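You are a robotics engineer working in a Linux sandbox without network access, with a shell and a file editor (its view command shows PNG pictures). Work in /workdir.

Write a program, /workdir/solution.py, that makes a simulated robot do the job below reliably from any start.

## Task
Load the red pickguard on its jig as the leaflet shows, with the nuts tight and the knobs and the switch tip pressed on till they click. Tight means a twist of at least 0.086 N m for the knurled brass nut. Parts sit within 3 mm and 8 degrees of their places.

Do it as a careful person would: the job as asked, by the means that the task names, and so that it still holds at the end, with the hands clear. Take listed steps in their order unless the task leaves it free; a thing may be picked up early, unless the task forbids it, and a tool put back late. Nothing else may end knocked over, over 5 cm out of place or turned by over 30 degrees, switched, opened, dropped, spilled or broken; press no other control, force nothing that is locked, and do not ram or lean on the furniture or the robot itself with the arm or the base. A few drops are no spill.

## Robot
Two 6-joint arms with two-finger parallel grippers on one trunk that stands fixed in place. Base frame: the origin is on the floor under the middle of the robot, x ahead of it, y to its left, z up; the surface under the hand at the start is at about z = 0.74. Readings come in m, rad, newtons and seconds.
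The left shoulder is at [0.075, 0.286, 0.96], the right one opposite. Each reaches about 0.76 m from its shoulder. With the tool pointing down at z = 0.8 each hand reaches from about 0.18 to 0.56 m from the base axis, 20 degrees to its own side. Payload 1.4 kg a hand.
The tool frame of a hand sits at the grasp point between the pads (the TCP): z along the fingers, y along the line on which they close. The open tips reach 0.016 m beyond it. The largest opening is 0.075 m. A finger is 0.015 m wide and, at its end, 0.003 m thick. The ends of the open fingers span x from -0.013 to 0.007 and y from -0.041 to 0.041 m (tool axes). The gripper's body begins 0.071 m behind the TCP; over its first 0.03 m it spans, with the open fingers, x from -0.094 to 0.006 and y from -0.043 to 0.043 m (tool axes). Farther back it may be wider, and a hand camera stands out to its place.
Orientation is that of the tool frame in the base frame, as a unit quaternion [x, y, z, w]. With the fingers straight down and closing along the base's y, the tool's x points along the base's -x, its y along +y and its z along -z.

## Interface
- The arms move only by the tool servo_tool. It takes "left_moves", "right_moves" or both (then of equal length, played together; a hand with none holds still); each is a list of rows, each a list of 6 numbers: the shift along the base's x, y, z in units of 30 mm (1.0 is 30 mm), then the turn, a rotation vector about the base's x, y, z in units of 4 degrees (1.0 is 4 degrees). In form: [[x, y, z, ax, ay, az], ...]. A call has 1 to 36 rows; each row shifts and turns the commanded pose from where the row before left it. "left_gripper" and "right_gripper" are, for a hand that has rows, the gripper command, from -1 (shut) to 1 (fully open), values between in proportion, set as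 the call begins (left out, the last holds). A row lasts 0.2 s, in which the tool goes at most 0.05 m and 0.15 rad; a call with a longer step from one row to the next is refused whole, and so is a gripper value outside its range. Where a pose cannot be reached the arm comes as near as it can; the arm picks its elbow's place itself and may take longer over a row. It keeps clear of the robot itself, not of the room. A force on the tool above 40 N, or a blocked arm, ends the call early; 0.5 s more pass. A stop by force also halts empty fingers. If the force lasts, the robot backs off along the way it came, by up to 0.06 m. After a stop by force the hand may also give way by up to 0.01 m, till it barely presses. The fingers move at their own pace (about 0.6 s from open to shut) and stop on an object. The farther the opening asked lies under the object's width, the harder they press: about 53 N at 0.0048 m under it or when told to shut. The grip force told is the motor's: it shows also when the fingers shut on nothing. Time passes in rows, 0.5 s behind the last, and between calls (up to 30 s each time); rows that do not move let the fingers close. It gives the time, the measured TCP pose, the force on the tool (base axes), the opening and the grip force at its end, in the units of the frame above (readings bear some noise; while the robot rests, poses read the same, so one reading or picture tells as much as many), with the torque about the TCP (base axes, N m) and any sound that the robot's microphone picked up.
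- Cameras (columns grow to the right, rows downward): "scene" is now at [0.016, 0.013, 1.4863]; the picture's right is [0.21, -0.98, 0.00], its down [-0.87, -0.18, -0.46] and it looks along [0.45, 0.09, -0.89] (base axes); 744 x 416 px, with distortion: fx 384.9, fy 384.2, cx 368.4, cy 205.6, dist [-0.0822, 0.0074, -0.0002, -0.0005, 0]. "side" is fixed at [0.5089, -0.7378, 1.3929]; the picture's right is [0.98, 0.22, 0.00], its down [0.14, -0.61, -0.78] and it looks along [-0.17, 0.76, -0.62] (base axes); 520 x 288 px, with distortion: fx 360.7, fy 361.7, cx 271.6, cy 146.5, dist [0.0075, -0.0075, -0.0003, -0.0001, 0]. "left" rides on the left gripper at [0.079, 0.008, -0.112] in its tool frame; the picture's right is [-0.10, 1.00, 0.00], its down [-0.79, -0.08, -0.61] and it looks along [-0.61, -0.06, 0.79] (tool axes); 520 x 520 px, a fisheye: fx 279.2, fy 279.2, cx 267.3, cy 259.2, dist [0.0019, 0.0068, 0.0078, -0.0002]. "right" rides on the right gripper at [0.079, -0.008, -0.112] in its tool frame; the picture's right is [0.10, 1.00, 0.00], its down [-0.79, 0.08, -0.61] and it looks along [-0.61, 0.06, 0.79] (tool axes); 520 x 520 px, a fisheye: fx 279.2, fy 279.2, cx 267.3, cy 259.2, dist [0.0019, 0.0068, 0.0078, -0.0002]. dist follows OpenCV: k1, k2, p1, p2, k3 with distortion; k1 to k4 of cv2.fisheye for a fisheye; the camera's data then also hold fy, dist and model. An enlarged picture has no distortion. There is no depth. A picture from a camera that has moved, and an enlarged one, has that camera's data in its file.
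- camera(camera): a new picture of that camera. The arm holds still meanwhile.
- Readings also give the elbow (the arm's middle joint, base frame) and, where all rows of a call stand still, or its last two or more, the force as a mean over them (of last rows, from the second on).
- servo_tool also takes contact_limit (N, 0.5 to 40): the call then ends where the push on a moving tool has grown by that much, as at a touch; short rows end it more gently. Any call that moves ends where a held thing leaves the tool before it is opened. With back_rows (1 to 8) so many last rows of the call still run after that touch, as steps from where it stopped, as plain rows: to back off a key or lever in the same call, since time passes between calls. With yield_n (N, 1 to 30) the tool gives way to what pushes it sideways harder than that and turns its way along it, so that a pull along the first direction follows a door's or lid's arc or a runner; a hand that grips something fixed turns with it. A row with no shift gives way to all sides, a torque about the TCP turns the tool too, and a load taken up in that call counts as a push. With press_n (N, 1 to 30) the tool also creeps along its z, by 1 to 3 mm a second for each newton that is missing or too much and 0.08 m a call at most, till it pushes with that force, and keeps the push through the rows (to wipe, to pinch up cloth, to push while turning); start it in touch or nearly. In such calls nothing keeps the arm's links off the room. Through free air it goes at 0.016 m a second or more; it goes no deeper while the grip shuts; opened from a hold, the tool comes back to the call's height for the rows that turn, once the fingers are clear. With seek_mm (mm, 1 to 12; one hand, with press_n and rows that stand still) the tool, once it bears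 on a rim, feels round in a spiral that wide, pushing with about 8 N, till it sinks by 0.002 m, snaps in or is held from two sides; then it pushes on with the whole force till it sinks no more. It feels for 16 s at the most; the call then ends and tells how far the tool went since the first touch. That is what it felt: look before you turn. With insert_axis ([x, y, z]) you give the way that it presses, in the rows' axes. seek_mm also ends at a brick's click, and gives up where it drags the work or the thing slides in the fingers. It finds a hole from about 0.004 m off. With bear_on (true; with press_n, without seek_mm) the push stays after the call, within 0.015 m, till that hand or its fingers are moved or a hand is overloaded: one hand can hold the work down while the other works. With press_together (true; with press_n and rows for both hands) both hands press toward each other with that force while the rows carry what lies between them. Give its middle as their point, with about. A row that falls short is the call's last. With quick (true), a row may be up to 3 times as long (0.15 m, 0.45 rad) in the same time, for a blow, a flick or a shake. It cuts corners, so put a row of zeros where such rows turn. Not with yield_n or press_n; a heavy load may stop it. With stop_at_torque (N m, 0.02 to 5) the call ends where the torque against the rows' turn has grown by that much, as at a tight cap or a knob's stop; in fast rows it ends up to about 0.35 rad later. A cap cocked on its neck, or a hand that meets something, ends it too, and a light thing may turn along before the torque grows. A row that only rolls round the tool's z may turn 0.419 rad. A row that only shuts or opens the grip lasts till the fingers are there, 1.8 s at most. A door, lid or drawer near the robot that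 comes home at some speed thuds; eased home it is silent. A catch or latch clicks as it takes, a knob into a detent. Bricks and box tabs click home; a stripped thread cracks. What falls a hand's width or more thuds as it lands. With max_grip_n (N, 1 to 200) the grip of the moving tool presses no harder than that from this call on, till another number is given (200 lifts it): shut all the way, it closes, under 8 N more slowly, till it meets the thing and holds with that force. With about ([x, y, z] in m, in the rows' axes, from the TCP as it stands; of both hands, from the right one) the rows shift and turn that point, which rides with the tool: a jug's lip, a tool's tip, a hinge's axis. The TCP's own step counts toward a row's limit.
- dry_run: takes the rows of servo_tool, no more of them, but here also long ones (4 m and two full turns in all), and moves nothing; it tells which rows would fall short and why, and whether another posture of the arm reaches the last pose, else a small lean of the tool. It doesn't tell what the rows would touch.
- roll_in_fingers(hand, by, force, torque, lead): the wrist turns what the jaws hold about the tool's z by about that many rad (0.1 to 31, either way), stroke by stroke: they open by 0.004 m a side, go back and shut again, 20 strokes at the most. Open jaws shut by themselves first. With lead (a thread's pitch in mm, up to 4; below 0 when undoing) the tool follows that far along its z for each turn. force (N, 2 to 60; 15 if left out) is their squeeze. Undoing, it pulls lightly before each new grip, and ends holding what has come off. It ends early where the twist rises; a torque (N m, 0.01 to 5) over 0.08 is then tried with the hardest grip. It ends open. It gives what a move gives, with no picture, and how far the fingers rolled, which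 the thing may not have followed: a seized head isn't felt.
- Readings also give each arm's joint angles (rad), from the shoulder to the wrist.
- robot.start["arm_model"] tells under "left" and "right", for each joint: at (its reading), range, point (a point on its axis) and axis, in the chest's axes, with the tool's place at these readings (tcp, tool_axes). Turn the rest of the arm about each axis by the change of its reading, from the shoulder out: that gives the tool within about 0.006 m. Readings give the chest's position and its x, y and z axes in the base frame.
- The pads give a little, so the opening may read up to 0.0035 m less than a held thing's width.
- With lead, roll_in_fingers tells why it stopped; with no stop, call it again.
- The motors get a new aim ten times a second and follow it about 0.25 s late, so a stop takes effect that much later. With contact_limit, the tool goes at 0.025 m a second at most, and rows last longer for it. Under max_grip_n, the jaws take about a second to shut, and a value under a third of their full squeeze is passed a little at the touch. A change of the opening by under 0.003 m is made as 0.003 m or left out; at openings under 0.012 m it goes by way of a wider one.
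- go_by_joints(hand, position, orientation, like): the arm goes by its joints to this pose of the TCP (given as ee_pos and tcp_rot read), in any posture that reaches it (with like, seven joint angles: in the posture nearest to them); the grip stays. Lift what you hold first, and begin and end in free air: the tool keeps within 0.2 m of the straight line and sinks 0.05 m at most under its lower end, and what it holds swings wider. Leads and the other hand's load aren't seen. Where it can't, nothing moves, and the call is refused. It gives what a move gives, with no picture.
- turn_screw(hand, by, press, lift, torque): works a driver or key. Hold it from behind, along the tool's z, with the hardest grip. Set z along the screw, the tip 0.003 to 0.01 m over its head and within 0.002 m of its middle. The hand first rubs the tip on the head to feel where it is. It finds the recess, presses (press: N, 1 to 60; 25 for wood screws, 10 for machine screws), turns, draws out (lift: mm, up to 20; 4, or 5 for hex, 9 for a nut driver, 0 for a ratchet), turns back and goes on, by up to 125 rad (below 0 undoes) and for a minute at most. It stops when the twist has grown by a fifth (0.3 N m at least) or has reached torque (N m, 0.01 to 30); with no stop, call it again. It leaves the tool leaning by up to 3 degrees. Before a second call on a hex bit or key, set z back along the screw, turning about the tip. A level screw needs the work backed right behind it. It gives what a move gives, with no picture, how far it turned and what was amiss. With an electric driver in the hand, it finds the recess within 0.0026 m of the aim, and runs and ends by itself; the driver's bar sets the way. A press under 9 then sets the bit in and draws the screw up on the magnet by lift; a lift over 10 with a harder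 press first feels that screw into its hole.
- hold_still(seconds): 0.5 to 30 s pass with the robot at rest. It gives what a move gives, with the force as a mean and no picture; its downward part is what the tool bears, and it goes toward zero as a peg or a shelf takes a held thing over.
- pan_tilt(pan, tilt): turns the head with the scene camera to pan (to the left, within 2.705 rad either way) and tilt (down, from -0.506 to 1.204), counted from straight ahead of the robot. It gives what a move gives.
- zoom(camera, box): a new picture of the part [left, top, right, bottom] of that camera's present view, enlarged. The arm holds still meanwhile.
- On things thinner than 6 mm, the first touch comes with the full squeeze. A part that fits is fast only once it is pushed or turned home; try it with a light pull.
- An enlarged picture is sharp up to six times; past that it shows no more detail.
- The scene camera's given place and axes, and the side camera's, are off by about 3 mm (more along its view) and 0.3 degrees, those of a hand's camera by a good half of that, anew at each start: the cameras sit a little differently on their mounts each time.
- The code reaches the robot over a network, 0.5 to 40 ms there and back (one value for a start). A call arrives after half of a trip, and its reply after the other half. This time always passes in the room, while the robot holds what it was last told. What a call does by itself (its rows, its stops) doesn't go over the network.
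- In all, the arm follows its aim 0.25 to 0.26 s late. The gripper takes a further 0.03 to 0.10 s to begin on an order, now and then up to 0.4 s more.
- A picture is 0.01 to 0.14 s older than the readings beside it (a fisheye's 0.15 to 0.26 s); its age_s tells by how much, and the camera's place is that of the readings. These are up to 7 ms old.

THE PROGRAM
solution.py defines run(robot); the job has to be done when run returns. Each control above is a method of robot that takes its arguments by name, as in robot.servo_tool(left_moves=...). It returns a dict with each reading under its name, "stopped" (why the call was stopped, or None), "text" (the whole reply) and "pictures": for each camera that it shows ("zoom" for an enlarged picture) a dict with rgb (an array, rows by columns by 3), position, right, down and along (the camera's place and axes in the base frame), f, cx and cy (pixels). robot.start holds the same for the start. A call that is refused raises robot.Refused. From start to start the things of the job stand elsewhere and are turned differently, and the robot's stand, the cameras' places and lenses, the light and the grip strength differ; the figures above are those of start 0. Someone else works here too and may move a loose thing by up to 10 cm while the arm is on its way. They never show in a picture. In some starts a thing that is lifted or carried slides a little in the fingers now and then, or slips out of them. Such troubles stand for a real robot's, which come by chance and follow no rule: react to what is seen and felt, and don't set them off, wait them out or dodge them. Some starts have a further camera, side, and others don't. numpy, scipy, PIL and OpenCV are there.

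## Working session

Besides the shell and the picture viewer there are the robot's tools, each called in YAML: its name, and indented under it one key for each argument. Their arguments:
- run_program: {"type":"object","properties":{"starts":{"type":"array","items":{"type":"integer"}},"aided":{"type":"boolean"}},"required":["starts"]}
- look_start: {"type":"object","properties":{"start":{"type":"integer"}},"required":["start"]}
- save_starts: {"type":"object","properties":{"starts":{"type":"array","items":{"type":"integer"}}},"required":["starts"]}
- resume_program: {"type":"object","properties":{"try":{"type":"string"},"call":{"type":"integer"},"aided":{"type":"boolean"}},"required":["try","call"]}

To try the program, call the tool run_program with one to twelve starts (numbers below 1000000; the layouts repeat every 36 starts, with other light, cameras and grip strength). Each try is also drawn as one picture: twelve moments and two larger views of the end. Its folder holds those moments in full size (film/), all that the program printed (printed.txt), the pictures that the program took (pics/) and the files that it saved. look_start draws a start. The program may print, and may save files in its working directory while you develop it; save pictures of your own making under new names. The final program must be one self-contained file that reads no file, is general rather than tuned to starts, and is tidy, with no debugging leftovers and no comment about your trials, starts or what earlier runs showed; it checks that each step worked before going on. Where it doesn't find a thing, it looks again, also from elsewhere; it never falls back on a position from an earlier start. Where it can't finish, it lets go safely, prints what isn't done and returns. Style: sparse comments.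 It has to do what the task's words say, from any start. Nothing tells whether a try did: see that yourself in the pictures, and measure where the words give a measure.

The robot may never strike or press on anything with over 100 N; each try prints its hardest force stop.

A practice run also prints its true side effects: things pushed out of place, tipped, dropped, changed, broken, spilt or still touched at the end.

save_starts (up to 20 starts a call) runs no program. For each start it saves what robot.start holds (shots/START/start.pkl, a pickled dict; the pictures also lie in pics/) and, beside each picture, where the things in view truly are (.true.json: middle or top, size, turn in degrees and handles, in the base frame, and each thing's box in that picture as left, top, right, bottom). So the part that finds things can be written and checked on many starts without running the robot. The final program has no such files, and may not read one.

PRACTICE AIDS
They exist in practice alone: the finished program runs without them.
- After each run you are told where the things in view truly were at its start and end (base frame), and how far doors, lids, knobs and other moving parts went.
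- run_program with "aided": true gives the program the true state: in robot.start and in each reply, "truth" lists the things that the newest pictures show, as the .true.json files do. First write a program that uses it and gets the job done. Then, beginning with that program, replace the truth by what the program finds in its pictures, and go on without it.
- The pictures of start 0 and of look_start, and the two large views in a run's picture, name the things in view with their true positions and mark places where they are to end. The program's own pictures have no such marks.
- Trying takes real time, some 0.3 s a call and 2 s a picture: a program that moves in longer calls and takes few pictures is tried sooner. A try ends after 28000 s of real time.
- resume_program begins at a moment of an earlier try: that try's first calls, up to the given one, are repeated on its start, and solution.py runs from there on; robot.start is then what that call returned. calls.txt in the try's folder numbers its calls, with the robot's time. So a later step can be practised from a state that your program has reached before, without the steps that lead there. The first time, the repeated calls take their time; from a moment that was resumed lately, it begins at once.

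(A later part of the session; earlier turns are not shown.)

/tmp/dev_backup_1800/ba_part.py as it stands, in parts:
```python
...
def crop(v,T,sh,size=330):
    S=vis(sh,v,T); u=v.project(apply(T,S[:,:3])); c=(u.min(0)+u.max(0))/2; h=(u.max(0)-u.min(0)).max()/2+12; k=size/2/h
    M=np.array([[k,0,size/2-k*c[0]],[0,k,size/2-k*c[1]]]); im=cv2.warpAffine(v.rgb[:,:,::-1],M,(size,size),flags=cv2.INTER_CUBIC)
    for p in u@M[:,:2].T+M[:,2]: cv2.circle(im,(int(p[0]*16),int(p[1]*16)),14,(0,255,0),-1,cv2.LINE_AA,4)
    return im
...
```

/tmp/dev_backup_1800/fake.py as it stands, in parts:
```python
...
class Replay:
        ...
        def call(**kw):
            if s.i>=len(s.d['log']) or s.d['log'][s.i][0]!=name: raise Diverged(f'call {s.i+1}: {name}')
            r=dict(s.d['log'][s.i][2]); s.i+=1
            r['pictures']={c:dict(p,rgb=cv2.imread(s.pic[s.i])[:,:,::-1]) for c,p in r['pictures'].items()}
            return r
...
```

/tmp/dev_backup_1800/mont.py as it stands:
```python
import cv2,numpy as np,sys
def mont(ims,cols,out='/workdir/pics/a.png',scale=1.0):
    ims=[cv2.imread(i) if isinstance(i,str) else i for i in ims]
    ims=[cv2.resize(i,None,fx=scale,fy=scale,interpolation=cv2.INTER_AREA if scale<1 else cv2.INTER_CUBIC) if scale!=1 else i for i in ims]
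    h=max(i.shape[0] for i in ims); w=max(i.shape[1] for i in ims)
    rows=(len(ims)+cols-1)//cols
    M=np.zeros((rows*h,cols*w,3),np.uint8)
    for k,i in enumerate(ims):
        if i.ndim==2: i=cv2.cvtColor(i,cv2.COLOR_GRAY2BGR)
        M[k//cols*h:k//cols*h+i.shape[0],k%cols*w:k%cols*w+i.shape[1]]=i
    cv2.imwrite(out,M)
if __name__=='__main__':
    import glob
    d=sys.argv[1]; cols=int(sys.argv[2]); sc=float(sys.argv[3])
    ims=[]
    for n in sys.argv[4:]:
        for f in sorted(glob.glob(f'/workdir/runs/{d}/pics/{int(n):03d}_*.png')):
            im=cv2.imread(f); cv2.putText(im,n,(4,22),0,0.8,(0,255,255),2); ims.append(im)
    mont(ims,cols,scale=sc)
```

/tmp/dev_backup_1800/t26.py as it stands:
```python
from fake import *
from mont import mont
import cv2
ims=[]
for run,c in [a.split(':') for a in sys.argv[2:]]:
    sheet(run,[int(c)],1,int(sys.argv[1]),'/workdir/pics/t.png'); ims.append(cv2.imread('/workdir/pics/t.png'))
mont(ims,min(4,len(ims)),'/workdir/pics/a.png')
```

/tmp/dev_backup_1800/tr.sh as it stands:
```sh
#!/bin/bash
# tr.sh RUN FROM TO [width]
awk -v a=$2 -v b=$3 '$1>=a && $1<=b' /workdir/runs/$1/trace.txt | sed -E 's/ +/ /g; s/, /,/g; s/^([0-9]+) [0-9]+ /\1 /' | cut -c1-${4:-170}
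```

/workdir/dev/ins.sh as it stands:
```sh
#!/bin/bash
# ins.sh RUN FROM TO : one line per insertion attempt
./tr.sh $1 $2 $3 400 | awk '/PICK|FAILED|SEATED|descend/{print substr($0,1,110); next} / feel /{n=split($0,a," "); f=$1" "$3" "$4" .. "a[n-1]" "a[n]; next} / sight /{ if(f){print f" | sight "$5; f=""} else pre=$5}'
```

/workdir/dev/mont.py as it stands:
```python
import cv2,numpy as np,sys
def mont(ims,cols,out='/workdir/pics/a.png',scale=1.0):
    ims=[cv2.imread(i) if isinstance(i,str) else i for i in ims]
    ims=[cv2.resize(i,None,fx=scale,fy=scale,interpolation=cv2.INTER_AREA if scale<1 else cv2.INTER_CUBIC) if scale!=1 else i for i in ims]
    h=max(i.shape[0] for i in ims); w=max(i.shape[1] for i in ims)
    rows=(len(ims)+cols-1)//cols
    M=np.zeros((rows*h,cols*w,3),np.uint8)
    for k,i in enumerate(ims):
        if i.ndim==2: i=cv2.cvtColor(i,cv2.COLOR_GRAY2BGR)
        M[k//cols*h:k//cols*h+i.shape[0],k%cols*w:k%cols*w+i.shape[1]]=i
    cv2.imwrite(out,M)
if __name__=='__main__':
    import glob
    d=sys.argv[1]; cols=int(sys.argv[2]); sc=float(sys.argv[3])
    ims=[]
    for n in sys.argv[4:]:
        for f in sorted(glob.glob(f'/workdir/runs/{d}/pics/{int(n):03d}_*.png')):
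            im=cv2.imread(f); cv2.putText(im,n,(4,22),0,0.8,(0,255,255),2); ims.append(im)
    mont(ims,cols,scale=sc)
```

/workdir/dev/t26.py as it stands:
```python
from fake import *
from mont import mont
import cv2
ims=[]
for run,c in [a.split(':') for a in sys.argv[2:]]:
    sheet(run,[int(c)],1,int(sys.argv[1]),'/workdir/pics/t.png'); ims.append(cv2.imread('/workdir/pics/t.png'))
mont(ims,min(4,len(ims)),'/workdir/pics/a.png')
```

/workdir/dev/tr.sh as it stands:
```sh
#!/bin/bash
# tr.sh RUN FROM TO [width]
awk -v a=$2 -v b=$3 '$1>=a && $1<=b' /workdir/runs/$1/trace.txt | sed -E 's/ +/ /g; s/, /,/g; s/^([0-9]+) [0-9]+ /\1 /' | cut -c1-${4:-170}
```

```bash
cd /workdir/dev; ./tr.sh 036_start52 383 404 130; python t26.py 400 036_start52:386 036_start52:392 036_start52:403 036_start52:606 036_start48:307 036_start48:333 036_start48:565 036_start48:584
```

```text
383 fit fit_mounted sup 0.73 n 234 [-0.6,0.2,0.0] [-0.0,-0.1,0.0]
383 sight (1) 
383 fit check_seated sup 0.73 n 137 [-0.0,-1.1,0.5] [-0.4,-0.2,0.0]
383 fit refit sup 0.70 n 137 [-0.1,-0.4,-0.0] [-0.0,0.0,-0.1]
383 check_seated (1) SEATED cover [-0.1,-0.4,-0.0] [-0.0,0.0,-0.1]
383 STEP 7 pot
383 PICK pot left [282.7,104.1,740.0] w 9.5 lean -0 final
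388 fit match sup 0.55 n 162 [-0.1,-1.0,-0.0] [-0.1,-0.0,1.3]
388 fit match sup 0.55 n 162 [0.2,0.2,-0.1] [-0.1,-0.0,1.3]
388 fit match sup 0.56 n 163 [0.3,-0.1,0.2] [-0.1,-0.2,-2.1]
388 fit match sup 0.51 n 162 [0.2,0.2,0.1] [-0.1,-0.1,0.9]
389 move (1) [-0.8,1.2,-1.1] [0.2,0.1,-0.2]
390 move (1) [0.3,-0.3,-0.4] [-0.1,0.0,-0.0]
390 settle (0) err 0.4 at [0.3,-0.3,-0.4] [-0.1,0.0,-0.0]
391 grip (1) 7.8
392 move (1) [0.4,-0.7,-1.7] [0.1,0.2,-0.4]
393 fit see_held sup 0.57 n 104 [0.3,-0.4,0.1] [-0.3,-0.5,0.2]
395 move (1) [0.2,0.4,-3.4] [0.1,-0.0,-0.0]
396 fit fit_mounted sup 0.75 n 128 [0.8,0.2,0.1] [-0.2,-0.0,0.1]
396 fit see_held sup 0.60 n 107 [-0.6,-1.2,-0.2] [-0.2,-0.2,-0.1]
396 sight (1) part-point [-1.1,-1.0,5.4] 0.1
397 settle (1) err 0.3 at [1.0,-0.3,2.1] [0.5,-0.5,-0.3]
399 fit fit_mounted sup 0.75 n 128 [0.2,0.3,-0.0] [-0.0,-0.0,0.0]
399 fit see_held sup 0.59 n 103 [0.3,-0.0,0.3] [-0.1,-0.0,0.1]
399 sight (2) part-point [1.1,-0.7,2.5] 0.1
399 settle (0) err 0.2 at [1.1,-0.7,2.5] [0.4,-0.5,-0.2]
400 feel True -1.0,0.7,-2.7 [0.7,-0.0,-0.2]
401 descend (1) f 1.5 above 5.2 z -3.8 F [1.6,-0.1,6.0] 
402 fit fit_mounted sup 0.72 n 123 [-0.1,0.0,-1.4] [0.0,-0.0,-0.0]
402 fit see_held sup 0.60 n 91 [-0.3,-0.1,-0.2] [0.0,-0.1,-0.1]
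402 sight (1) part-point [-1.0,0.1,-2.5] 0.1
403 move (1) [2.3,-2.0,1.9] [-0.4,-0.4,0.0]
```

View /workdir/pics/a.png

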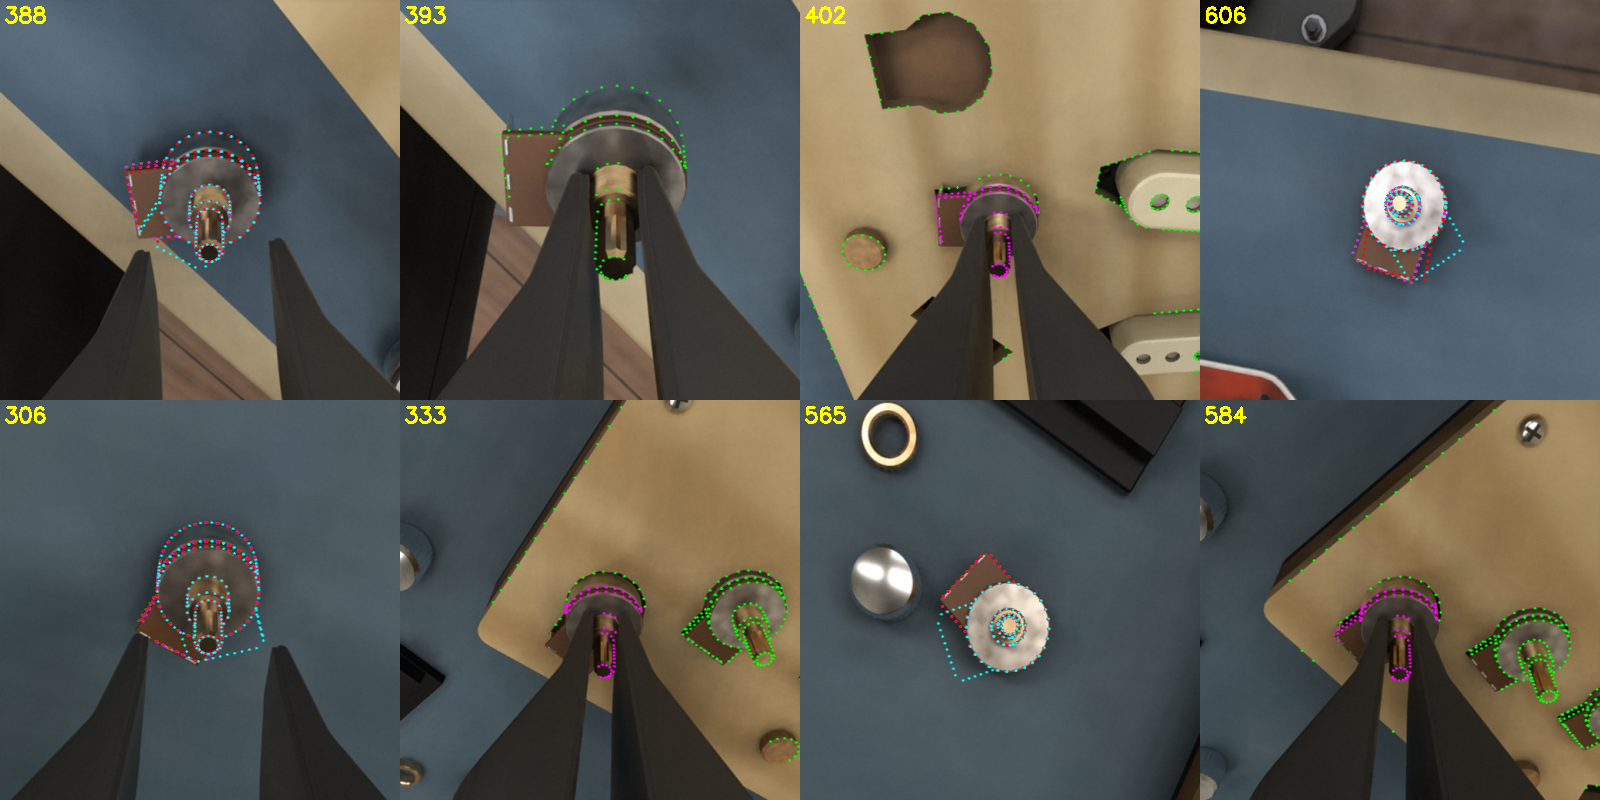

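```bash
cd /workdir/dev; cat > crop.py <<'E'
# crop.py SIZE FRACTION run:call[:cx,cy] ... -> a.png without marks
from fake import *
from mont import mont
ims=[]; size,fr=int(sys.argv[1]),float(sys.argv[2])
for a in sys.argv[3:]:
    p=a.split(':'); R=Replay(p[0]); c=min(R.pic,key=lambda k:abs(k-int(p[1])-0.1)); im=cv2.imread(R.pic[c]); h,w=im.shape[:2]
    cx,cy=map(float,p[2].split(',')) if len(p)>2 else (0.5,0.5); r=int(fr*h/2)
    x,y=int(np.clip(cx*w,r,w-r)),int(np.clip(cy*h,r,h-r)); im=cv2.resize(im[y-r:y+r,x-r:x+r],(size,size),interpolation=cv2.INTER_CUBIC)
    im=(255*(im/255.)**0.7).astype(np.uint8); cv2.putText(im,str(c),(4,22),0,0.7,(0,255,255),2); ims.append(im)
mont(ims,min(4,len(ims)),'/workdir/pics/a.png')
E
python crop.py 400 0.36 036_start52:399:0.45,0.53 036_start52:402:0.45,0.53 036_start52:542:0.45,0.53 036_start52:1270:0.45,0.53 036_start38:257:0.7,0.6 036_start48:333 036_start48:300 036_start52:1275; ./ins.sh 036_start52 1229 1330 | cut -c1-120
```

```text
1229 PICK pot left [279.0,346.3,738.5] w 9.5 lean 22 final
1265 False 1.2,-0.6,0.7 .. 1.1,-0.3,0.5 [-0.1,0.1,0.0] | sight [1.3,-0.7,0.5]
1283 descend (1) f 1.5 above 0.8 z -8.2 F [-0.2,0.0,3.7] 
1282 True 0.1,-0.3,-0.7 .. -0.1,-0.1,-2.8 [0.1,0.1,0.2] | sight [-0.4,0.8,-7.3]
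1288 check_seated (1) SEATED pot [0.0,0.4,0.0] [-0.0,-0.0,0.1]
1288 PICK pot left [290.9,19.1,740.0] w 9.5 lean -0 final
1303 descend (1) f 1.5 above -0.2 z -9.2 F [-1.2,0.4,2.8] 
1302 True -0.2,0.2,-2.5 .. -0.2,0.2,-2.5 [0.9,0.1,-0.3] | sight [-0.5,0.3,-8.5]
1308 check_seated (1) SEATED pot [-0.3,0.1,0.0] [0.0,-0.0,0.6]
1308 PICK pot right [695.3,-153.5,740.0] w 9.5 lean 50 via [380.8,-111.5]
1313 PICK pot right [695.1,-153.5,739.7] w 9.5 lean 50 via [380.8,-111.5]
1315 PICK pot right [695.2,-154.0,739.1] w 9.5 lean 50 final
1317 PICK pot right [695.3,-153.4,739.4] w 9.5 lean 50 via [380.8,-111.5]
1319 PICK pot right [695.6,-153.8,740.6] w 9.5 lean 50 final
1321 PICK pot right [694.7,-153.5,739.6] w 9.5 lean 50 via [380.8,-111.5]
1323 PICK pot right [695.6,-153.0,740.7] w 9.5 lean 50 via [380.8,-111.5]
1325 PICK pot right [695.5,-153.7,739.9] w 9.5 lean 50 final
1327 PICK pot right [695.5,-153.4,740.3] w 9.5 lean 50 via [380.8,-111.5]
1329 PICK pot right [695.6,-153.2,740.5] w 9.5 lean 50 via [380.8,-111.5]
```

View /workdir/pics/a.png

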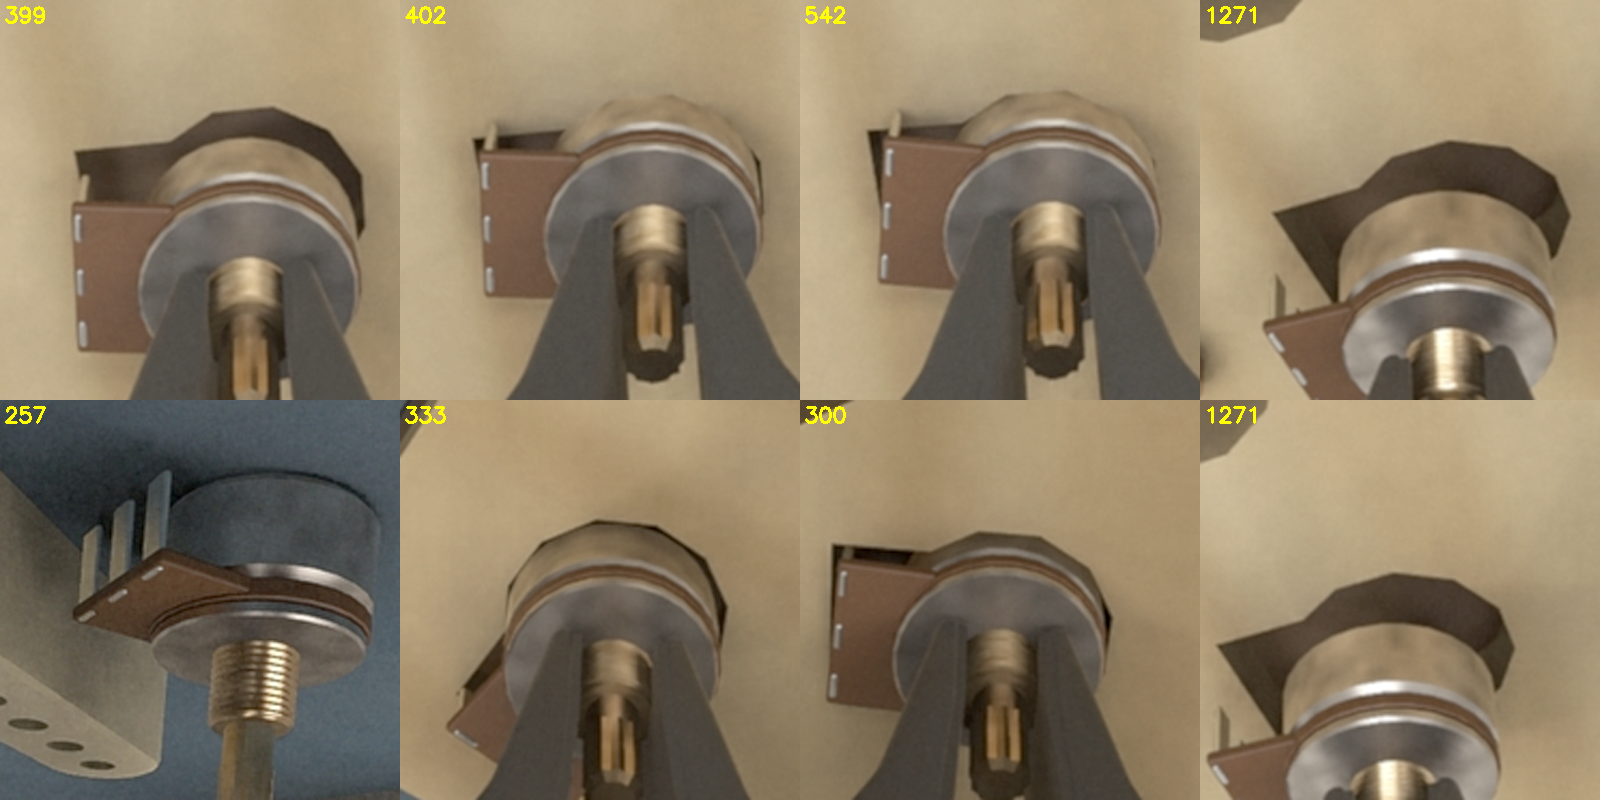

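```bash
cd /workdir/dev; ./tr.sh 036_start52 1308 1345 130 | grep -v "fit_mounted" | head -70; sed -n 1,118p p3_fit.py
```

```text
1308 sight (1) 
1308 fit check_seated sup 0.61 n 141 [-0.3,0.1,-0.0] [0.2,-0.0,1.4]
1308 fit refit sup 0.59 n 141 [-0.3,0.1,0.0] [0.0,-0.0,0.6]
1308 check_seated (1) SEATED pot [-0.3,0.1,0.0] [0.0,-0.0,0.6]
1308 STEP 9 pot
1308 PICK pot right [695.3,-153.5,740.0] w 9.5 lean 50 via [380.8,-111.5]
1313 fit match sup 0.56 n 160 [-0.1,-0.0,-0.3] [-0.1,-0.1,-0.0]
1313 fit match sup 0.58 n 144 [0.3,0.0,-0.3] [0.1,-0.1,-1.8]
1313 fit match sup 0.57 n 150 [0.1,0.3,-0.2] [0.1,-0.2,-0.5]
1313 fit match sup 0.56 n 160 [1.0,0.4,-0.3] [-0.0,-0.1,-6.4]
1313 PICK pot right [695.1,-153.5,739.7] w 9.5 lean 50 via [380.8,-111.5]
1315 fit match sup 0.53 n 156 [0.3,-0.5,-0.7] [-0.1,-0.1,-1.4]
1315 fit match sup 0.59 n 145 [1.5,-0.1,-0.6] [-0.1,-0.1,-0.1]
1315 fit match sup 0.55 n 161 [1.8,0.1,-0.6] [-0.0,-0.1,1.2]
1315 fit match sup 0.55 n 162 [1.0,0.3,-0.6] [0.1,-0.1,-3.5]
1315 PICK pot right [695.2,-154.0,739.1] w 9.5 lean 50 final
1317 fit match sup 0.53 n 162 [0.1,0.6,0.2] [0.1,0.0,2.8]
1317 fit match sup 0.57 n 153 [-0.4,-0.5,0.2] [0.1,-0.0,0.5]
1317 fit match sup 0.57 n 147 [-0.5,-0.7,0.2] [0.2,-0.0,0.5]
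1317 fit match sup 0.53 n 163 [-0.1,0.0,0.2] [0.2,-0.0,-0.6]
1317 PICK pot right [695.3,-153.4,739.4] w 9.5 lean 50 via [380.8,-111.5]
1319 fit match sup 0.47 n 160 [-2.6,-0.4,1.0] [-0.2,0.0,-0.9]
1319 fit match sup 0.55 n 162 [-3.2,0.2,1.2] [-0.1,-0.1,1.9]
1319 fit match sup 0.57 n 144 [-3.6,-0.1,1.2] [-0.1,-0.1,0.1]
1319 fit match sup 0.58 n 146 [-3.7,0.3,1.2] [-0.1,-0.2,-0.3]
1319 PICK pot right [695.6,-153.8,740.6] w 9.5 lean 50 final
1321 fit match sup 0.52 n 161 [-0.8,0.4,-1.0] [0.2,0.0,0.9]
1321 fit match sup 0.58 n 153 [1.7,2.4,-0.9] [0.1,-0.0,2.8]
1321 fit match sup 0.58 n 147 [1.5,2.1,-0.9] [0.2,0.0,2.0]
1321 fit match sup 0.53 n 162 [1.4,1.7,-0.8] [0.0,-0.1,-0.5]
1321 PICK pot right [694.7,-153.5,739.6] w 9.5 lean 50 via [380.8,-111.5]
1323 fit match sup 0.45 n 160 [-1.4,-0.8,0.7] [-0.1,0.0,0.6]
1323 fit match sup 0.58 n 150 [-2.6,-1.5,1.1] [0.0,-0.1,-0.2]
1323 fit match sup 0.58 n 146 [-2.6,-1.7,1.0] [0.1,-0.1,1.2]
1323 fit match sup 0.53 n 162 [-2.0,-1.3,1.0] [-0.0,-0.2,0.5]
1323 PICK pot right [695.6,-153.0,740.7] w 9.5 lean 50 via [380.8,-111.5]
1325 fit match sup 0.54 n 157 [-0.0,-0.7,-0.8] [-0.2,-0.1,1.6]
1325 fit match sup 0.58 n 144 [2.6,-0.3,-0.8] [-0.1,-0.1,-0.6]
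1325 fit match sup 0.53 n 161 [2.2,-0.2,-0.8] [-0.1,-0.1,-1.6]
1325 fit match sup 0.53 n 162 [2.5,-0.0,-0.9] [-0.3,0.0,-0.3]
1325 PICK pot right [695.5,-153.7,739.9] w 9.5 lean 50 final
1327 fit match sup 0.51 n 161 [0.4,0.5,0.1] [0.1,0.1,-0.3]
1327 fit match sup 0.59 n 144 [-0.7,-1.4,0.4] [0.1,-0.0,0.7]
1327 fit match sup 0.56 n 154 [-0.6,-0.5,0.4] [0.2,-0.0,0.3]
1327 fit match sup 0.54 n 161 [-0.7,-1.6,0.4] [-0.0,-0.1,0.1]
1327 PICK pot right [695.5,-153.4,740.3] w 9.5 lean 50 via [380.8,-111.5]
1329 fit match sup 0.55 n 160 [0.0,0.3,0.1] [-0.1,-0.1,-1.0]
1329 fit match sup 0.58 n 144 [-0.7,-0.3,0.2] [-0.0,-0.1,-1.0]
1329 fit match sup 0.57 n 145 [-0.9,-0.2,0.2] [0.1,-0.1,-1.3]
1329 fit match sup 0.55 n 163 [-0.1,0.0,0.1] [-0.1,-0.1,1.3]
1329 PICK pot right [695.6,-153.2,740.5] w 9.5 lean 50 via [380.8,-111.5]
1331 fit match sup 0.52 n 156 [-0.0,-0.5,-0.6] [-0.2,-0.1,-0.5]
1331 fit match sup 0.57 n 145 [1.2,-0.1,-0.6] [-0.0,-0.0,-1.4]
1331 fit match sup 0.52 n 160 [1.8,-0.2,-0.7] [-0.3,0.0,2.9]
1331 fit match sup 0.52 n 162 [2.5,-0.5,-0.8] [-0.4,0.1,0.5]
1331 PICK pot right [695.4,-153.8,739.9] w 9.5 lean 50 final
1333 fit match sup 0.51 n 161 [0.6,0.5,-0.0] [0.2,0.1,-0.4]
1333 fit match sup 0.57 n 147 [-0.1,-0.1,0.2] [0.1,0.0,1.9]
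1333 fit match sup 0.56 n 154 [-0.3,-0.3,0.2] [0.1,0.1,0.3]
1333 fit match sup 0.54 n 163 [-0.1,-0.2,0.2] [-0.1,-0.2,-0.6]
1333 PICK pot right [695.7,-153.3,740.1] w 9.5 lean 50 via [380.8,-111.5]
1335 fit match sup 0.55 n 163 [-0.0,-0.4,0.3] [-0.3,-0.0,-1.8]
1335 fit match sup 0.58 n 144 [-1.2,-0.1,0.4] [0.0,-0.0,-0.8]
1335 fit match sup 0.54 n 161 [-0.9,-0.2,0.2] [-0.3,-0.0,-1.4]
1335 fit match sup 0.58 n 146 [-1.1,-0.3,0.3] [-0.1,-0.1,-0.8]
1335 PICK pot right [695.6,-153.8,740.4] w 9.5 lean 50 final
1337 fit match sup 0.51 n 161 [-0.5,0.2,-1.0] [0.2,0.1,0.2]
1337 fit match sup 0.60 n 147 [2.0,2.2,-1.0] [0.0,0.1,-2.2]
1337 fit match sup 0.59 n 145 [1.8,2.2,-1.0] [0.1,0.1,2.2]
1337 fit match sup 0.55 n 162 [1.6,1.8,-1.0] [-0.1,-0.1,-0.5]


def tones(view, blur):
    """Smoothed brightness and two colour differences, on a scale where equal ratios count alike."""
    cache = view.__dict__.setdefault("tones", {})
    if blur not in cache:
        image = np.log(cv2.GaussianBlur(view.rgb.astype(np.float32), (0, 0), blur) + 25)
        mix = np.array([[0.33, 0.42, 0.25], [0.8, 0, -0.8], [0.5, -1.0, 0.5]], np.float32)
        cache[blur] = cv2.transform(image, mix)
    return cache[blur]


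def image_edges(view, C, samples):
    """Pixels and inward image normals of edge samples whose frame lies at C in the camera's."""
    uv = view.pixels(apply(C, samples[:, :3]))
    along = view.pixels(apply(C, samples[:, :3] + 1e-4 * samples[:, 3:6])) - uv
    along /= np.maximum(np.linalg.norm(along, axis=1, keepdims=True), 1e-9)
    return uv, np.c_[along[:, 1], -along[:, 0]]


def contrast(gradient, polarity):
    plain = np.sqrt((gradient ** 2).sum(-1))
    return np.where(polarity == 0, plain, np.maximum(gradient[..., 0] * polarity, 0))


def find_edges(view, uv, normal, polarity, reach):
    """How far along each normal the best edge lies, and its strength from 0 to 1."""
    step = max(1.0, reach / 10)
    blur = 0.7 if step < 1.3 else 1.5 if step < 2.6 else 3.0
    offsets = np.arange(-np.ceil(reach / step) - 2, np.ceil(reach / step) + 3) * step
    line = uv[:, None] + normal[:, None] * offsets[:, None]
    side = normal[:, None, ::-1] * [1.2, -1.2] * step
    profile = sum(view.sample(line + k * side, tones(view, blur)) for k in (-1, 0, 1)) / 3
    response = contrast(profile[:, 2:] - profile[:, :-2], polarity[:, None])
    left, middle, right = response[:, :-2], response[:, 1:-1], response[:, 2:]
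    strength = middle / (middle + 0.08)
    merit = strength * np.exp(-0.7 * (offsets[2:-2] / reach) ** 2) * ((middle >= left) & (middle > right))
    rows, best = np.arange(len(uv)), merit.argmax(1)
    a, b, c = left[rows, best], middle[rows, best], right[rows, best]
    fraction = np.clip(0.5 * (a - c) / np.minimum(a - 2 * b + c, -1e-6), -0.5, 0.5)
    return offsets[2:-2][best] + fraction * step, strength[rows, best] * (merit[rows, best] > 0)


def nudge(x):
    return pose(x[:3], rot(x[3:]))


def difference(A, B):
    """The small motion, in A's axes, that leads from A to B."""
    D = inv(A) @ B
    return np.r_[D[:3, 3], rotvec(D[:3, :3])]


Fit = namedtuple("Fit", "pose support count info")


def fit_pose(views, edges, start, prior, sigma, reaches=(10, 6, 4, 2.5, 2.5), scatter=3.0):
    """Moves a pose till its edges lie on those in the pictures, held near prior by sigma.

    edges(view, pose) gives the samples that can be seen; sigma is in the prior's axes."""
    T = start
    stiffness = np.diag(1 / np.array(sigma, float) ** 2) if np.ndim(sigma) == 1 else sigma
    support, count, info = 0.0, 0, np.zeros((6, 6))
    for reach in reaches:
        found = []
        for view in views:
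            samples = edges(view, T)
            uv, normal = image_edges(view, inv(view.T) @ T, samples)
            keep = view.inside(uv, 3)
            if keep.sum() > 3:
                samples, uv, normal = samples[keep], uv[keep], normal[keep]
                offset, strength = find_edges(view, uv, normal, samples[:, 6], reach)
                C = inv(view.T) @ T
                slopes = [((view.pixels(apply(C @ nudge(d), samples[:, :3])) - uv) * normal).sum(1) / 1e-5
                          for d in np.eye(6) * 1e-5]
                found.append(np.column_stack([offset, strength] + slopes))
        if not found:
            break
        found = np.vstack(found)
        offset, strength, J = found[:, 0], found[:, 1], found[:, 2:]
        pull, x = difference(T, prior), np.zeros(6)
        for width in reach * np.array([1.0, 0.6, 0.4, 0.3, 0.25, 0.25]):
            weight = strength ** 2 / (1 + ((offset - J @ x) / width) ** 2) ** 2 / (scatter * reach * 0.15) ** 2
            info = (J * weight[:, None]).T @ J
            x = np.linalg.solve(info + stiffness, J.T @ (weight * offset) + stiffness @ pull)
        T = T @ nudge(x)
        fair = np.maximum(1.0, 0.00025 * np.linalg.norm(J[:, :3], axis=1))
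        support, count = float(np.mean(strength * np.exp(-0.5 * ((offset - J @ x) / fair) ** 2))), len(found)
    return Fit(T, support, count, info)


def edge_maps(view, cell):
    """Coarse maps of edge strength for 16 directions: unsigned ones, then signed ones."""
    cache = view.__dict__.setdefault("maps", {})
    if cell not in cache:
        small = cv2.resize(tones(view, 0.7), None, fx=1 / cell, fy=1 / cell, interpolation=cv2.INTER_AREA)
        gx, gy = (cv2.Sobel(small, cv2.CV_32F, *d, scale=0.25) for d in ((1, 0), (0, 1)))
        along = [gx * np.cos(a) + gy * np.sin(a) for a in np.arange(16) * PI / 8]
        plain = [np.sqrt((g ** 2).sum(-1)) for g in along[:8]]
        maps = [plain[i] - 0.7 * plain[(i + 4) % 8] for i in range(8)] * 2
        maps += [g[..., 0] - 0.7 * np.abs(along[(i + 4) % 16][..., 0]) for i, g in enumerate(along)]
        maps = np.maximum(np.array(maps, np.float32), 0)
        cache[cell] = maps / (maps + 0.1)
    return cache[cell]


def shift_scores(view, T, samples, cell, span):
    """How well the edges match when their image is shifted by up to span cells."""
    uv, normal = image_edges(view, inv(view.T) @ T, samples)
    maps = edge_maps(view, cell)
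    layer = np.round(np.arctan2(normal[:, 1], normal[:, 0]) * 8 / PI + 8 * (samples[:, 6] < 0)).astype(int) % 16
    layer += 16 * (samples[:, 6] != 0)
    total, size = np.zeros((2 * span + 1,) * 2, np.float32), 2 * span + 1
    for k, (u, v) in zip(layer, np.round((uv + 0.5) / cell - 0.5).astype(int) - span):
        u0, v0 = max(u, 0), max(v, 0)
        patch = maps[k, v0:max(v + size, 0), u0:max(u + size, 0)]
        total[v0 - v:v0 - v + patch.shape[0], u0 - u:u0 - u + patch.shape[1]] += patch
    return total / max(len(samples), 1)
```

```bash
cd /workdir/dev; cat > crop.py <<'E'
# crop.py SIZE FRACTION marks run:call[:cx,cy] ... -> a.png
from fake import *
from mont import mont
ims=[]; size,fr=int(sys.argv[1]),float(sys.argv[2])
for a in sys.argv[4:]:
    p=a.split(':'); R=Replay(p[0]); c=min(R.pic,key=lambda k:abs(k-int(p[1])-0.1)); im=cv2.imread(R.pic[c]); h,w=im.shape[:2]
    cx,cy=map(float,p[2].split(',')) if len(p)>2 else (0.5,0.5); r=int(fr*h/2)
    x,y=int(np.clip(cx*w,r,w-r)),int(np.clip(cy*h,r,h-r)); im=cv2.resize(im[y-r:y+r,x-r:x+r],(size,size),interpolation=cv2.INTER_CUBIC)
    im=(255*(im/255.)**0.7).astype(np.uint8)
    for j,(n,who,uv) in enumerate([m for m in R.d['marks'] if m[0]==c and sys.argv[3]=='1']):
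        for u in (uv-[x-r,y-r]+0.5)*size/(2*r)-0.5:
            if abs(u).max()<3000: cv2.circle(im,(int(u[0]*16),int(u[1]*16)),20,[(0,255,0),(255,0,255),(0,0,255),(255,255,0)][j%4],-1,cv2.LINE_AA,4)
    cv2.putText(im,str(c),(4,22),0,0.7,(0,255,255),2); ims.append(im)
mont(ims,min(4,len(ims)),'/workdir/pics/a.png')
E
python crop.py 400 0.36 1 036_start52:399:0.45,0.53 036_start52:402:0.45,0.53 036_start48:333 036_start48:300
```

```text
(no output)
```

View /workdir/pics/a.png

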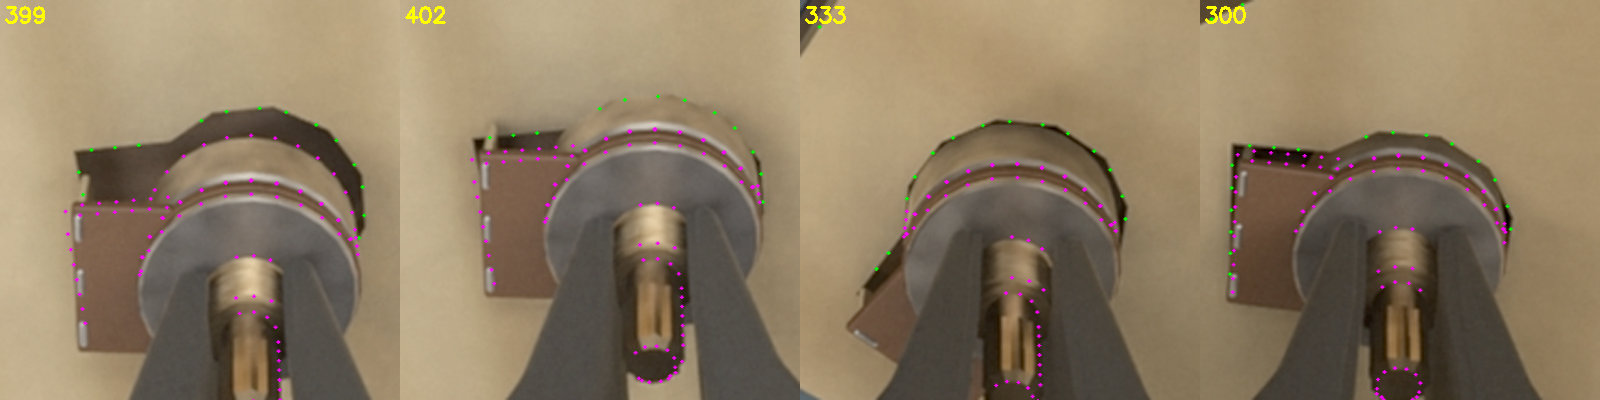

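```bash
cd /workdir/dev; sed -n 1,53p p5_find.py; sed -n 1,68p p1_cam.py | grep -n "def \|class " ; grep -n "def \|class " p2_shape.py p5_g_detect.py; sed -n 70,100p d_log.py; cat d_main.py
```

```text
def visible_edges(view, thing, T, others):
    """The thing's edge samples at pose T that neither the other things nor the hand hide."""
    eye = view.T[:3, 3]
    edges = thing.shape.edges[thing.shape.shown(apply(inv(T), eye))]
    edges = edges[view.inside(view.project(apply(T, edges[:, :3])), -30)]
    pts = apply(T, edges[:, :3])
    hidden = np.zeros(len(pts), bool)
    for other in others:
        if other is not thing:
            back = inv(other.pose)
            hidden |= other.shape.hides(apply(back, eye), apply(back, pts), -0.0003 if other.kind is JIG else -0.00005)
    if view.tool is not None:
        back = inv(view.tool)
        hidden |= hand_hides(apply(back, eye), apply(back, pts), view.width)
    return edges[~hidden]


def carried(edges, T):
    return np.c_[apply(T, edges[:, :3]), edges[:, 3:6] @ T[:3, :3].T, edges[:, 6]]


def best_shift(view, poses, edges, reach, cell=3):
    """The best match of one of these poses, slid along its level by up to reach; with its score."""
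    best = (-1.0, None)
    for T in poses:
        samples = edges(view, T)
        if len(samples) < 8:
            continue
        middle = apply(T, samples[:, :3].mean(0))
        span = int(reach * view.f[0] / norm(middle - view.T[:3, 3]) / cell) + 1
        scores = cv2.GaussianBlur(shift_scores(view, T, samples[::1 + len(samples) // 250], cell, span), (0, 0), 0.7)
        row, column = np.unravel_index(scores.argmax(), scores.shape)
        if scores[row, column] > best[0]:
            there = view.on_plane(view.project(middle) + cell * np.array([column - span, row - span]), middle[2])
            best = (float(scores[row, column]), shifted(T, there - middle))
    return best


def turned(T, angle, about):
    return pose(about, rot_z(angle)) @ pose(-np.asarray(about)) @ T


def world_prior(T, shift, turn):
    """Stiffness in a pose's own axes for errors of these sizes along and about the base's."""
    R = np.kron(np.eye(2), T[:3, :3])
    return R.T @ np.diag(1 / np.r_[shift, turn] ** 2) @ R


def fit_thing(view, thing, others, sigma, reaches, start=None):
    start = thing.pose if start is None else start
    return fit_pose([view], lambda view, T: visible_edges(view, thing, T, others), start, start, sigma, reaches)
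3:class View:
6:    def __init__(self, data):
17:    def pixels(self, pts):
32:    def project(self, pts):
35:    def inside(self, uv, border=0):
39:    def on_plane(self, uv, z):
45:    def sample(self, uv, image=None):
53:def level_view(views, z, low, high, cell):
p2_shape.py:6:def ring(r, n=24, centre=(0, 0), start=0.0):
p2_shape.py:11:def rectangle(x0, x1, y0, y1):
p2_shape.py:15:def box(length, width):
p2_shape.py:19:def stadium(length, width, n=10):
p2_shape.py:25:def tapered(half_length, half_width, straight, end):
p2_shape.py:30:def placed(outline, x, y, degrees=0.0):
p2_shape.py:34:def raised(outline, z):
p2_shape.py:38:def loft(*levels):
p2_shape.py:42:def prism(outline, z0, z1):
p2_shape.py:46:def lathe(*profile, n=28):
p2_shape.py:50:def unit(v):
p2_shape.py:54:def line_samples(a, b, step, polarity, face1, face2, crease):
p2_shape.py:62:def mark(outline, z, polarity=0, step=2.0, closed=True, face=(0, 0, 1)):
p2_shape.py:69:def side_normals(body):
p2_shape.py:73:def body_edges(body, step, creases):
p2_shape.py:87:class Solid:
p2_shape.py:90:    def __init__(self, corners):
p2_shape.py:95:    def distance(self, pts):
p2_shape.py:98:    def hides(self, eye, pts, grow=-0.00005):
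p2_shape.py:106:class Shape:
p2_shape.py:109:    def __init__(self, bodies, marks=(), bulk=(), step=2.0, creases=True):
p2_shape.py:115:    def measure(self):
p2_shape.py:120:    def moved(self, T):
p2_shape.py:129:    def hides(self, eye, pts, grow=-0.00005):
p2_shape.py:136:    def shown(self, eye):
p5_g_detect.py:3:def silhouette(view, shape, T, corner=(0, 0), size=None):
p5_g_detect.py:11:def widened(mask, cells):
p5_g_detect.py:15:def running_median(image, reach, axis):
p5_g_detect.py:21:def standing_out(flat, bare):
p5_g_detect.py:31:def window(image, centre, half):
p5_g_detect.py:35:def match_kind(flat, odd, kind, level, uv, span):
p5_g_detect.py:58:def wood_tone(view, jig):
p5_g_detect.py:63:def colour_misfit(view, thing, wood):
p5_g_detect.py:72:def in_view(flat, view, things, level, support):
p5_g_detect.py:89:def find_parts(views, low, high, wanted, things, wood, support=None):
p5_g_detect.py:97:    def rate(name, x, y, w, h, area):
p5_g_detect.py:111:    def lacking(kind):
p5_g_detect.py:114:    def best_match(kind):
            return seen[p[1]]
    job.__dict__.update(U(io.BytesIO(blob)).load()); job.ground = (cv2.imdecode(job.ground, -1) * 1e-4 + 0.7).astype(np.float32)
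KINDS = (JIG, GUARD, LEAFLET, STAND, BAR) + PARTS + FALLEN + (NUT_UPSIDE_DOWN,)
def harness(robot, main):
    global TAP
    TAP = Tap(robot); t0 = time.time(); c0 = time.process_time()
    try: main(TAP)
    except BaseException: say('CRASH', traceback.format_exc()[-1500:]); print(LINES[-1][-150:])
    finally:
        say('real %.0f cpu %.0f' % (time.time() - t0, time.process_time() - c0)); print(LINES[-1])
        if type(robot).__name__ != 'Replay':
            open('trace.txt', 'w').write('\n'.join(LINES) + '\n')
            pickle.dump(dict(start=robot.start, first=TAP.start, n0=TAP.n0, log=TAP.log, marks=MARKS, saved=SAVED), open('log.pkl', 'wb'))
_run=run
def run(robot): harness(robot,_run)
```

```bash
cd /workdir/dev; sed -n 1,129p p5_g_detect.py
```

```text
def silhouette(view, shape, T, corner=(0, 0), size=None):
    mask = np.zeros(size or (view.h, view.w), np.uint8)
    for solid in shape.solids:
        uv = np.clip(view.project(apply(T, solid.corners)) - corner, -2e4, 2e4)
        cv2.fillConvexPoly(mask, cv2.convexHull(np.round(uv * 8).astype(np.int32)), 1, shift=3)
    return mask


def widened(mask, cells):
    return cv2.dilate(mask, cv2.getStructuringElement(cv2.MORPH_ELLIPSE, (2 * cells + 1,) * 2))


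def running_median(image, reach, axis):
    pad = [(reach * (k == axis),) * 2 for k in range(3)]
    window = np.sort(np.lib.stride_tricks.sliding_window_view(np.pad(image, pad, constant_values=np.nan), 2 * reach + 1, axis))
    return np.nan_to_num(np.take_along_axis(window, np.isfinite(window).sum(-1, keepdims=True) // 2, -1)[..., 0], nan=9.0)


def standing_out(flat, bare):
    """From 0 to 1, how unlike the bench a pixel is, whose colour runs in stripes along or across it."""
    image = tones(flat, 0.7)
    bench, gaps = np.where(bare[..., None] > 0, image, np.nan), []
    for axis, sparse in enumerate((bench[::6], bench[:, ::6])):
        usual = cv2.resize(running_median(sparse, 15, axis), (flat.w, flat.h), interpolation=cv2.INTER_NEAREST)
        gaps.append(np.linalg.norm((image - usual) * np.float32([1, 1.5, 2]), axis=-1))
    return np.clip((np.minimum(*gaps) - 0.08) / 0.2, 0, 1) * bare


def window(image, centre, half):
    return cv2.getRectSubPix(image, (2 * half + 1,) * 2, tuple(map(float, centre)))


def match_kind(flat, odd, kind, level, uv, span):
    """The best pose for this kind near a pixel of the level picture, by its edges and by the patch that it covers."""
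    best, point = (1.1, None), flat.on_plane(uv, level + kind.shape.centre[2])
    half = int(1.5 * kind.shape.radius / flat.cell) + 6
    patch, tries = window(odd, uv, half + span), []
    for yaw in np.arange(0, kind.period or 0.01, min(0.003 / kind.shape.radius, 0.3)):
        T = flat_pose(*(point - rot_z(yaw) @ kind.shape.centre)[:2], level, yaw)
        inside = silhouette(flat, kind.shape, T, uv - half, (2 * half + 1,) * 2)
        round_it = widened(inside, 5) - widened(inside, 1)
        template = (inside / max(inside.sum(), 1) - round_it / max(round_it.sum(), 1)).astype(np.float32)
        tries.append((T, cv2.matchTemplate(patch, template, cv2.TM_CCORR)))
    enough = max(0.1, max(scores.max() for _, scores in tries) - 0.25)
    for T, scores in tries:
        if scores.max() > enough:
            samples = kind.shape.edges[kind.shape.shown(apply(inv(T), flat.T[:3, 3]))]
            scores += 2 * cv2.GaussianBlur(shift_scores(flat, T, samples[::1 + len(samples) // 120], 1, span), (0, 0), 0.6)
            row, column = np.unravel_index(scores.argmax(), scores.shape)
            if scores[row, column] > best[0]:
                there = flat.on_plane(uv + [column - span, row - span], point[2])
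                best = (float(scores[row, column]), shifted(T, there - point))
    return best


def wood_tone(view, jig):
    uv = view.project(apply(jig.pose, np.mgrid[-0.14:0.14:0.005, -0.1:0.1:0.005, 0:1].reshape(3, -1).T))
    return np.median(view.sample(uv[view.inside(uv)], tones(view, 0.7)), 0)


def colour_misfit(view, thing, wood):
    inner = cv2.erode(silhouette(view, thing.shape, thing.pose), np.ones((3, 3), np.uint8)) > 0
    if not inner.any():
        return np.inf
    miss = tones(view, 0.7)[inner].mean(0) - wood - thing.kind.colour
    spread = [0.5 if miss[0] > 0 and thing.name in SHINY else 0.2, 0.045 if thing.name == TIP.name else 0.12, 0.07]
    return float(((miss / spread) ** 2).sum())


def in_view(flat, view, things, level, support):
    """The pixels of a level picture that show the bench, or the top of a support, with nothing known in front."""
    hidden = silhouette(flat, SLAB, np.eye(4))
    for thing in things:
        if support is None or (thing is not support and apply(thing.pose, thing.shape.corners)[:, 2].max() > level):
            hidden |= silhouette(flat, thing.shape, thing.pose)
    if view.tool is not None:
        pts = flat.on_plane(np.stack(np.meshgrid(np.arange(0, flat.w, 4), np.arange(0, flat.h, 4)), -1), level)
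        back = inv(view.tool)
        hand = hand_hides(apply(back, view.T[:3, 3]), apply(back, pts.reshape(-1, 3)), view.width).reshape(pts.shape[:2])
        hidden |= widened(cv2.resize(hand.astype(np.uint8), (flat.w, flat.h)), 4)
    for outline in support.shape.marks[1:] if support else ():
        cv2.fillConvexPoly(hidden, cv2.convexHull(flat.project(apply(support.pose, outline[:, :3])).round().astype(np.int32)), 1)
    bare = (1 - widened(hidden, 2)) * flat.covered
    return bare if support is None else bare * silhouette(flat, support.shape, support.pose)


def find_parts(views, low, high, wanted, things, wood, support=None):
    """Looks in pictures from one place for the parts whose names are wanted, on the bench or on top of a support."""
    level = TABLE if support is None else support.pose[2, 3] + TOPS[support.name]
    flat = level_view(views, level, np.subtract(low, 0.03), np.add(high, 0.03), 0.001)
    odd = standing_out(flat, in_view(flat, views[0], things, level, support)).astype(np.float32)
    found = []

    @cache
    def rate(name, x, y, w, h, area):
        kind, uv = next(kind for kind in PARTS + FALLEN if kind.name == name), np.array([x + w // 2, y + h // 2])
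        point = flat.on_plane(uv, level)
        if area < 0.5 * (kind.shape.radius / flat.cell) ** 2 or (point[:2] < low).any() or (point[:2] > high).any():
            return 0.0, None
        score, T = match_kind(flat, odd, kind, level, uv, int(np.clip(max(w, h) / 2 - 500 * kind.shape.radius, 8, 60)))
        if T is None:
            return 0.0, None
        thing = Thing(kind, T)
        view = max(views, key=lambda view: np.minimum(view.project(point), [view.w, view.h] - view.project(point)).min())
        fit = fit_thing(view, thing, things, world_prior(T, [0.002, 0.002, 0.0001], [0.001, 0.001, 0.08]), (4, 3, 2.5))
        thing.pose = fit.pose
        return score + 2 * fit.support - 0.25 * max(0.0, colour_misfit(flat, thing, wood) - 2), thing

    def lacking(kind):
        return wanted.count(part_name(kind)) > sum(thing.name == part_name(kind) for thing in found)

    def best_match(kind):
        solid = cv2.morphologyEx((odd > 0.5).astype(np.uint8), cv2.MORPH_OPEN, np.ones((3, 3), np.uint8))
        patches = [tuple(patch) for patch in cv2.connectedComponentsWithStats(widened(solid, 2))[2][1:]]
        for patch in sorted(patches, key=lambda patch: -rate(kind.name, *patch)[0]):
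            merit, thing = rate(kind.name, *patch)
            if merit < 2.3 or thing.near(found + [other for other in things if other.kind.colour], 0.01):
                continue
            rivals = (rate(rival.name, *patch) for rival in PARTS if lacking(rival) and part_name(rival) != part_name(kind) and merit < 3.5)
            if not any(other > merit and norm(rival.centre() - thing.centre()) < 0.012 for other, rival in rivals):
                return thing

    for kind in PARTS * 2 + FALLEN:
        while lacking(kind) and (thing := best_match(kind)):
            found.append(thing)
            odd *= 1 - widened(silhouette(flat, thing.shape, thing.pose), 3)
    return found
```

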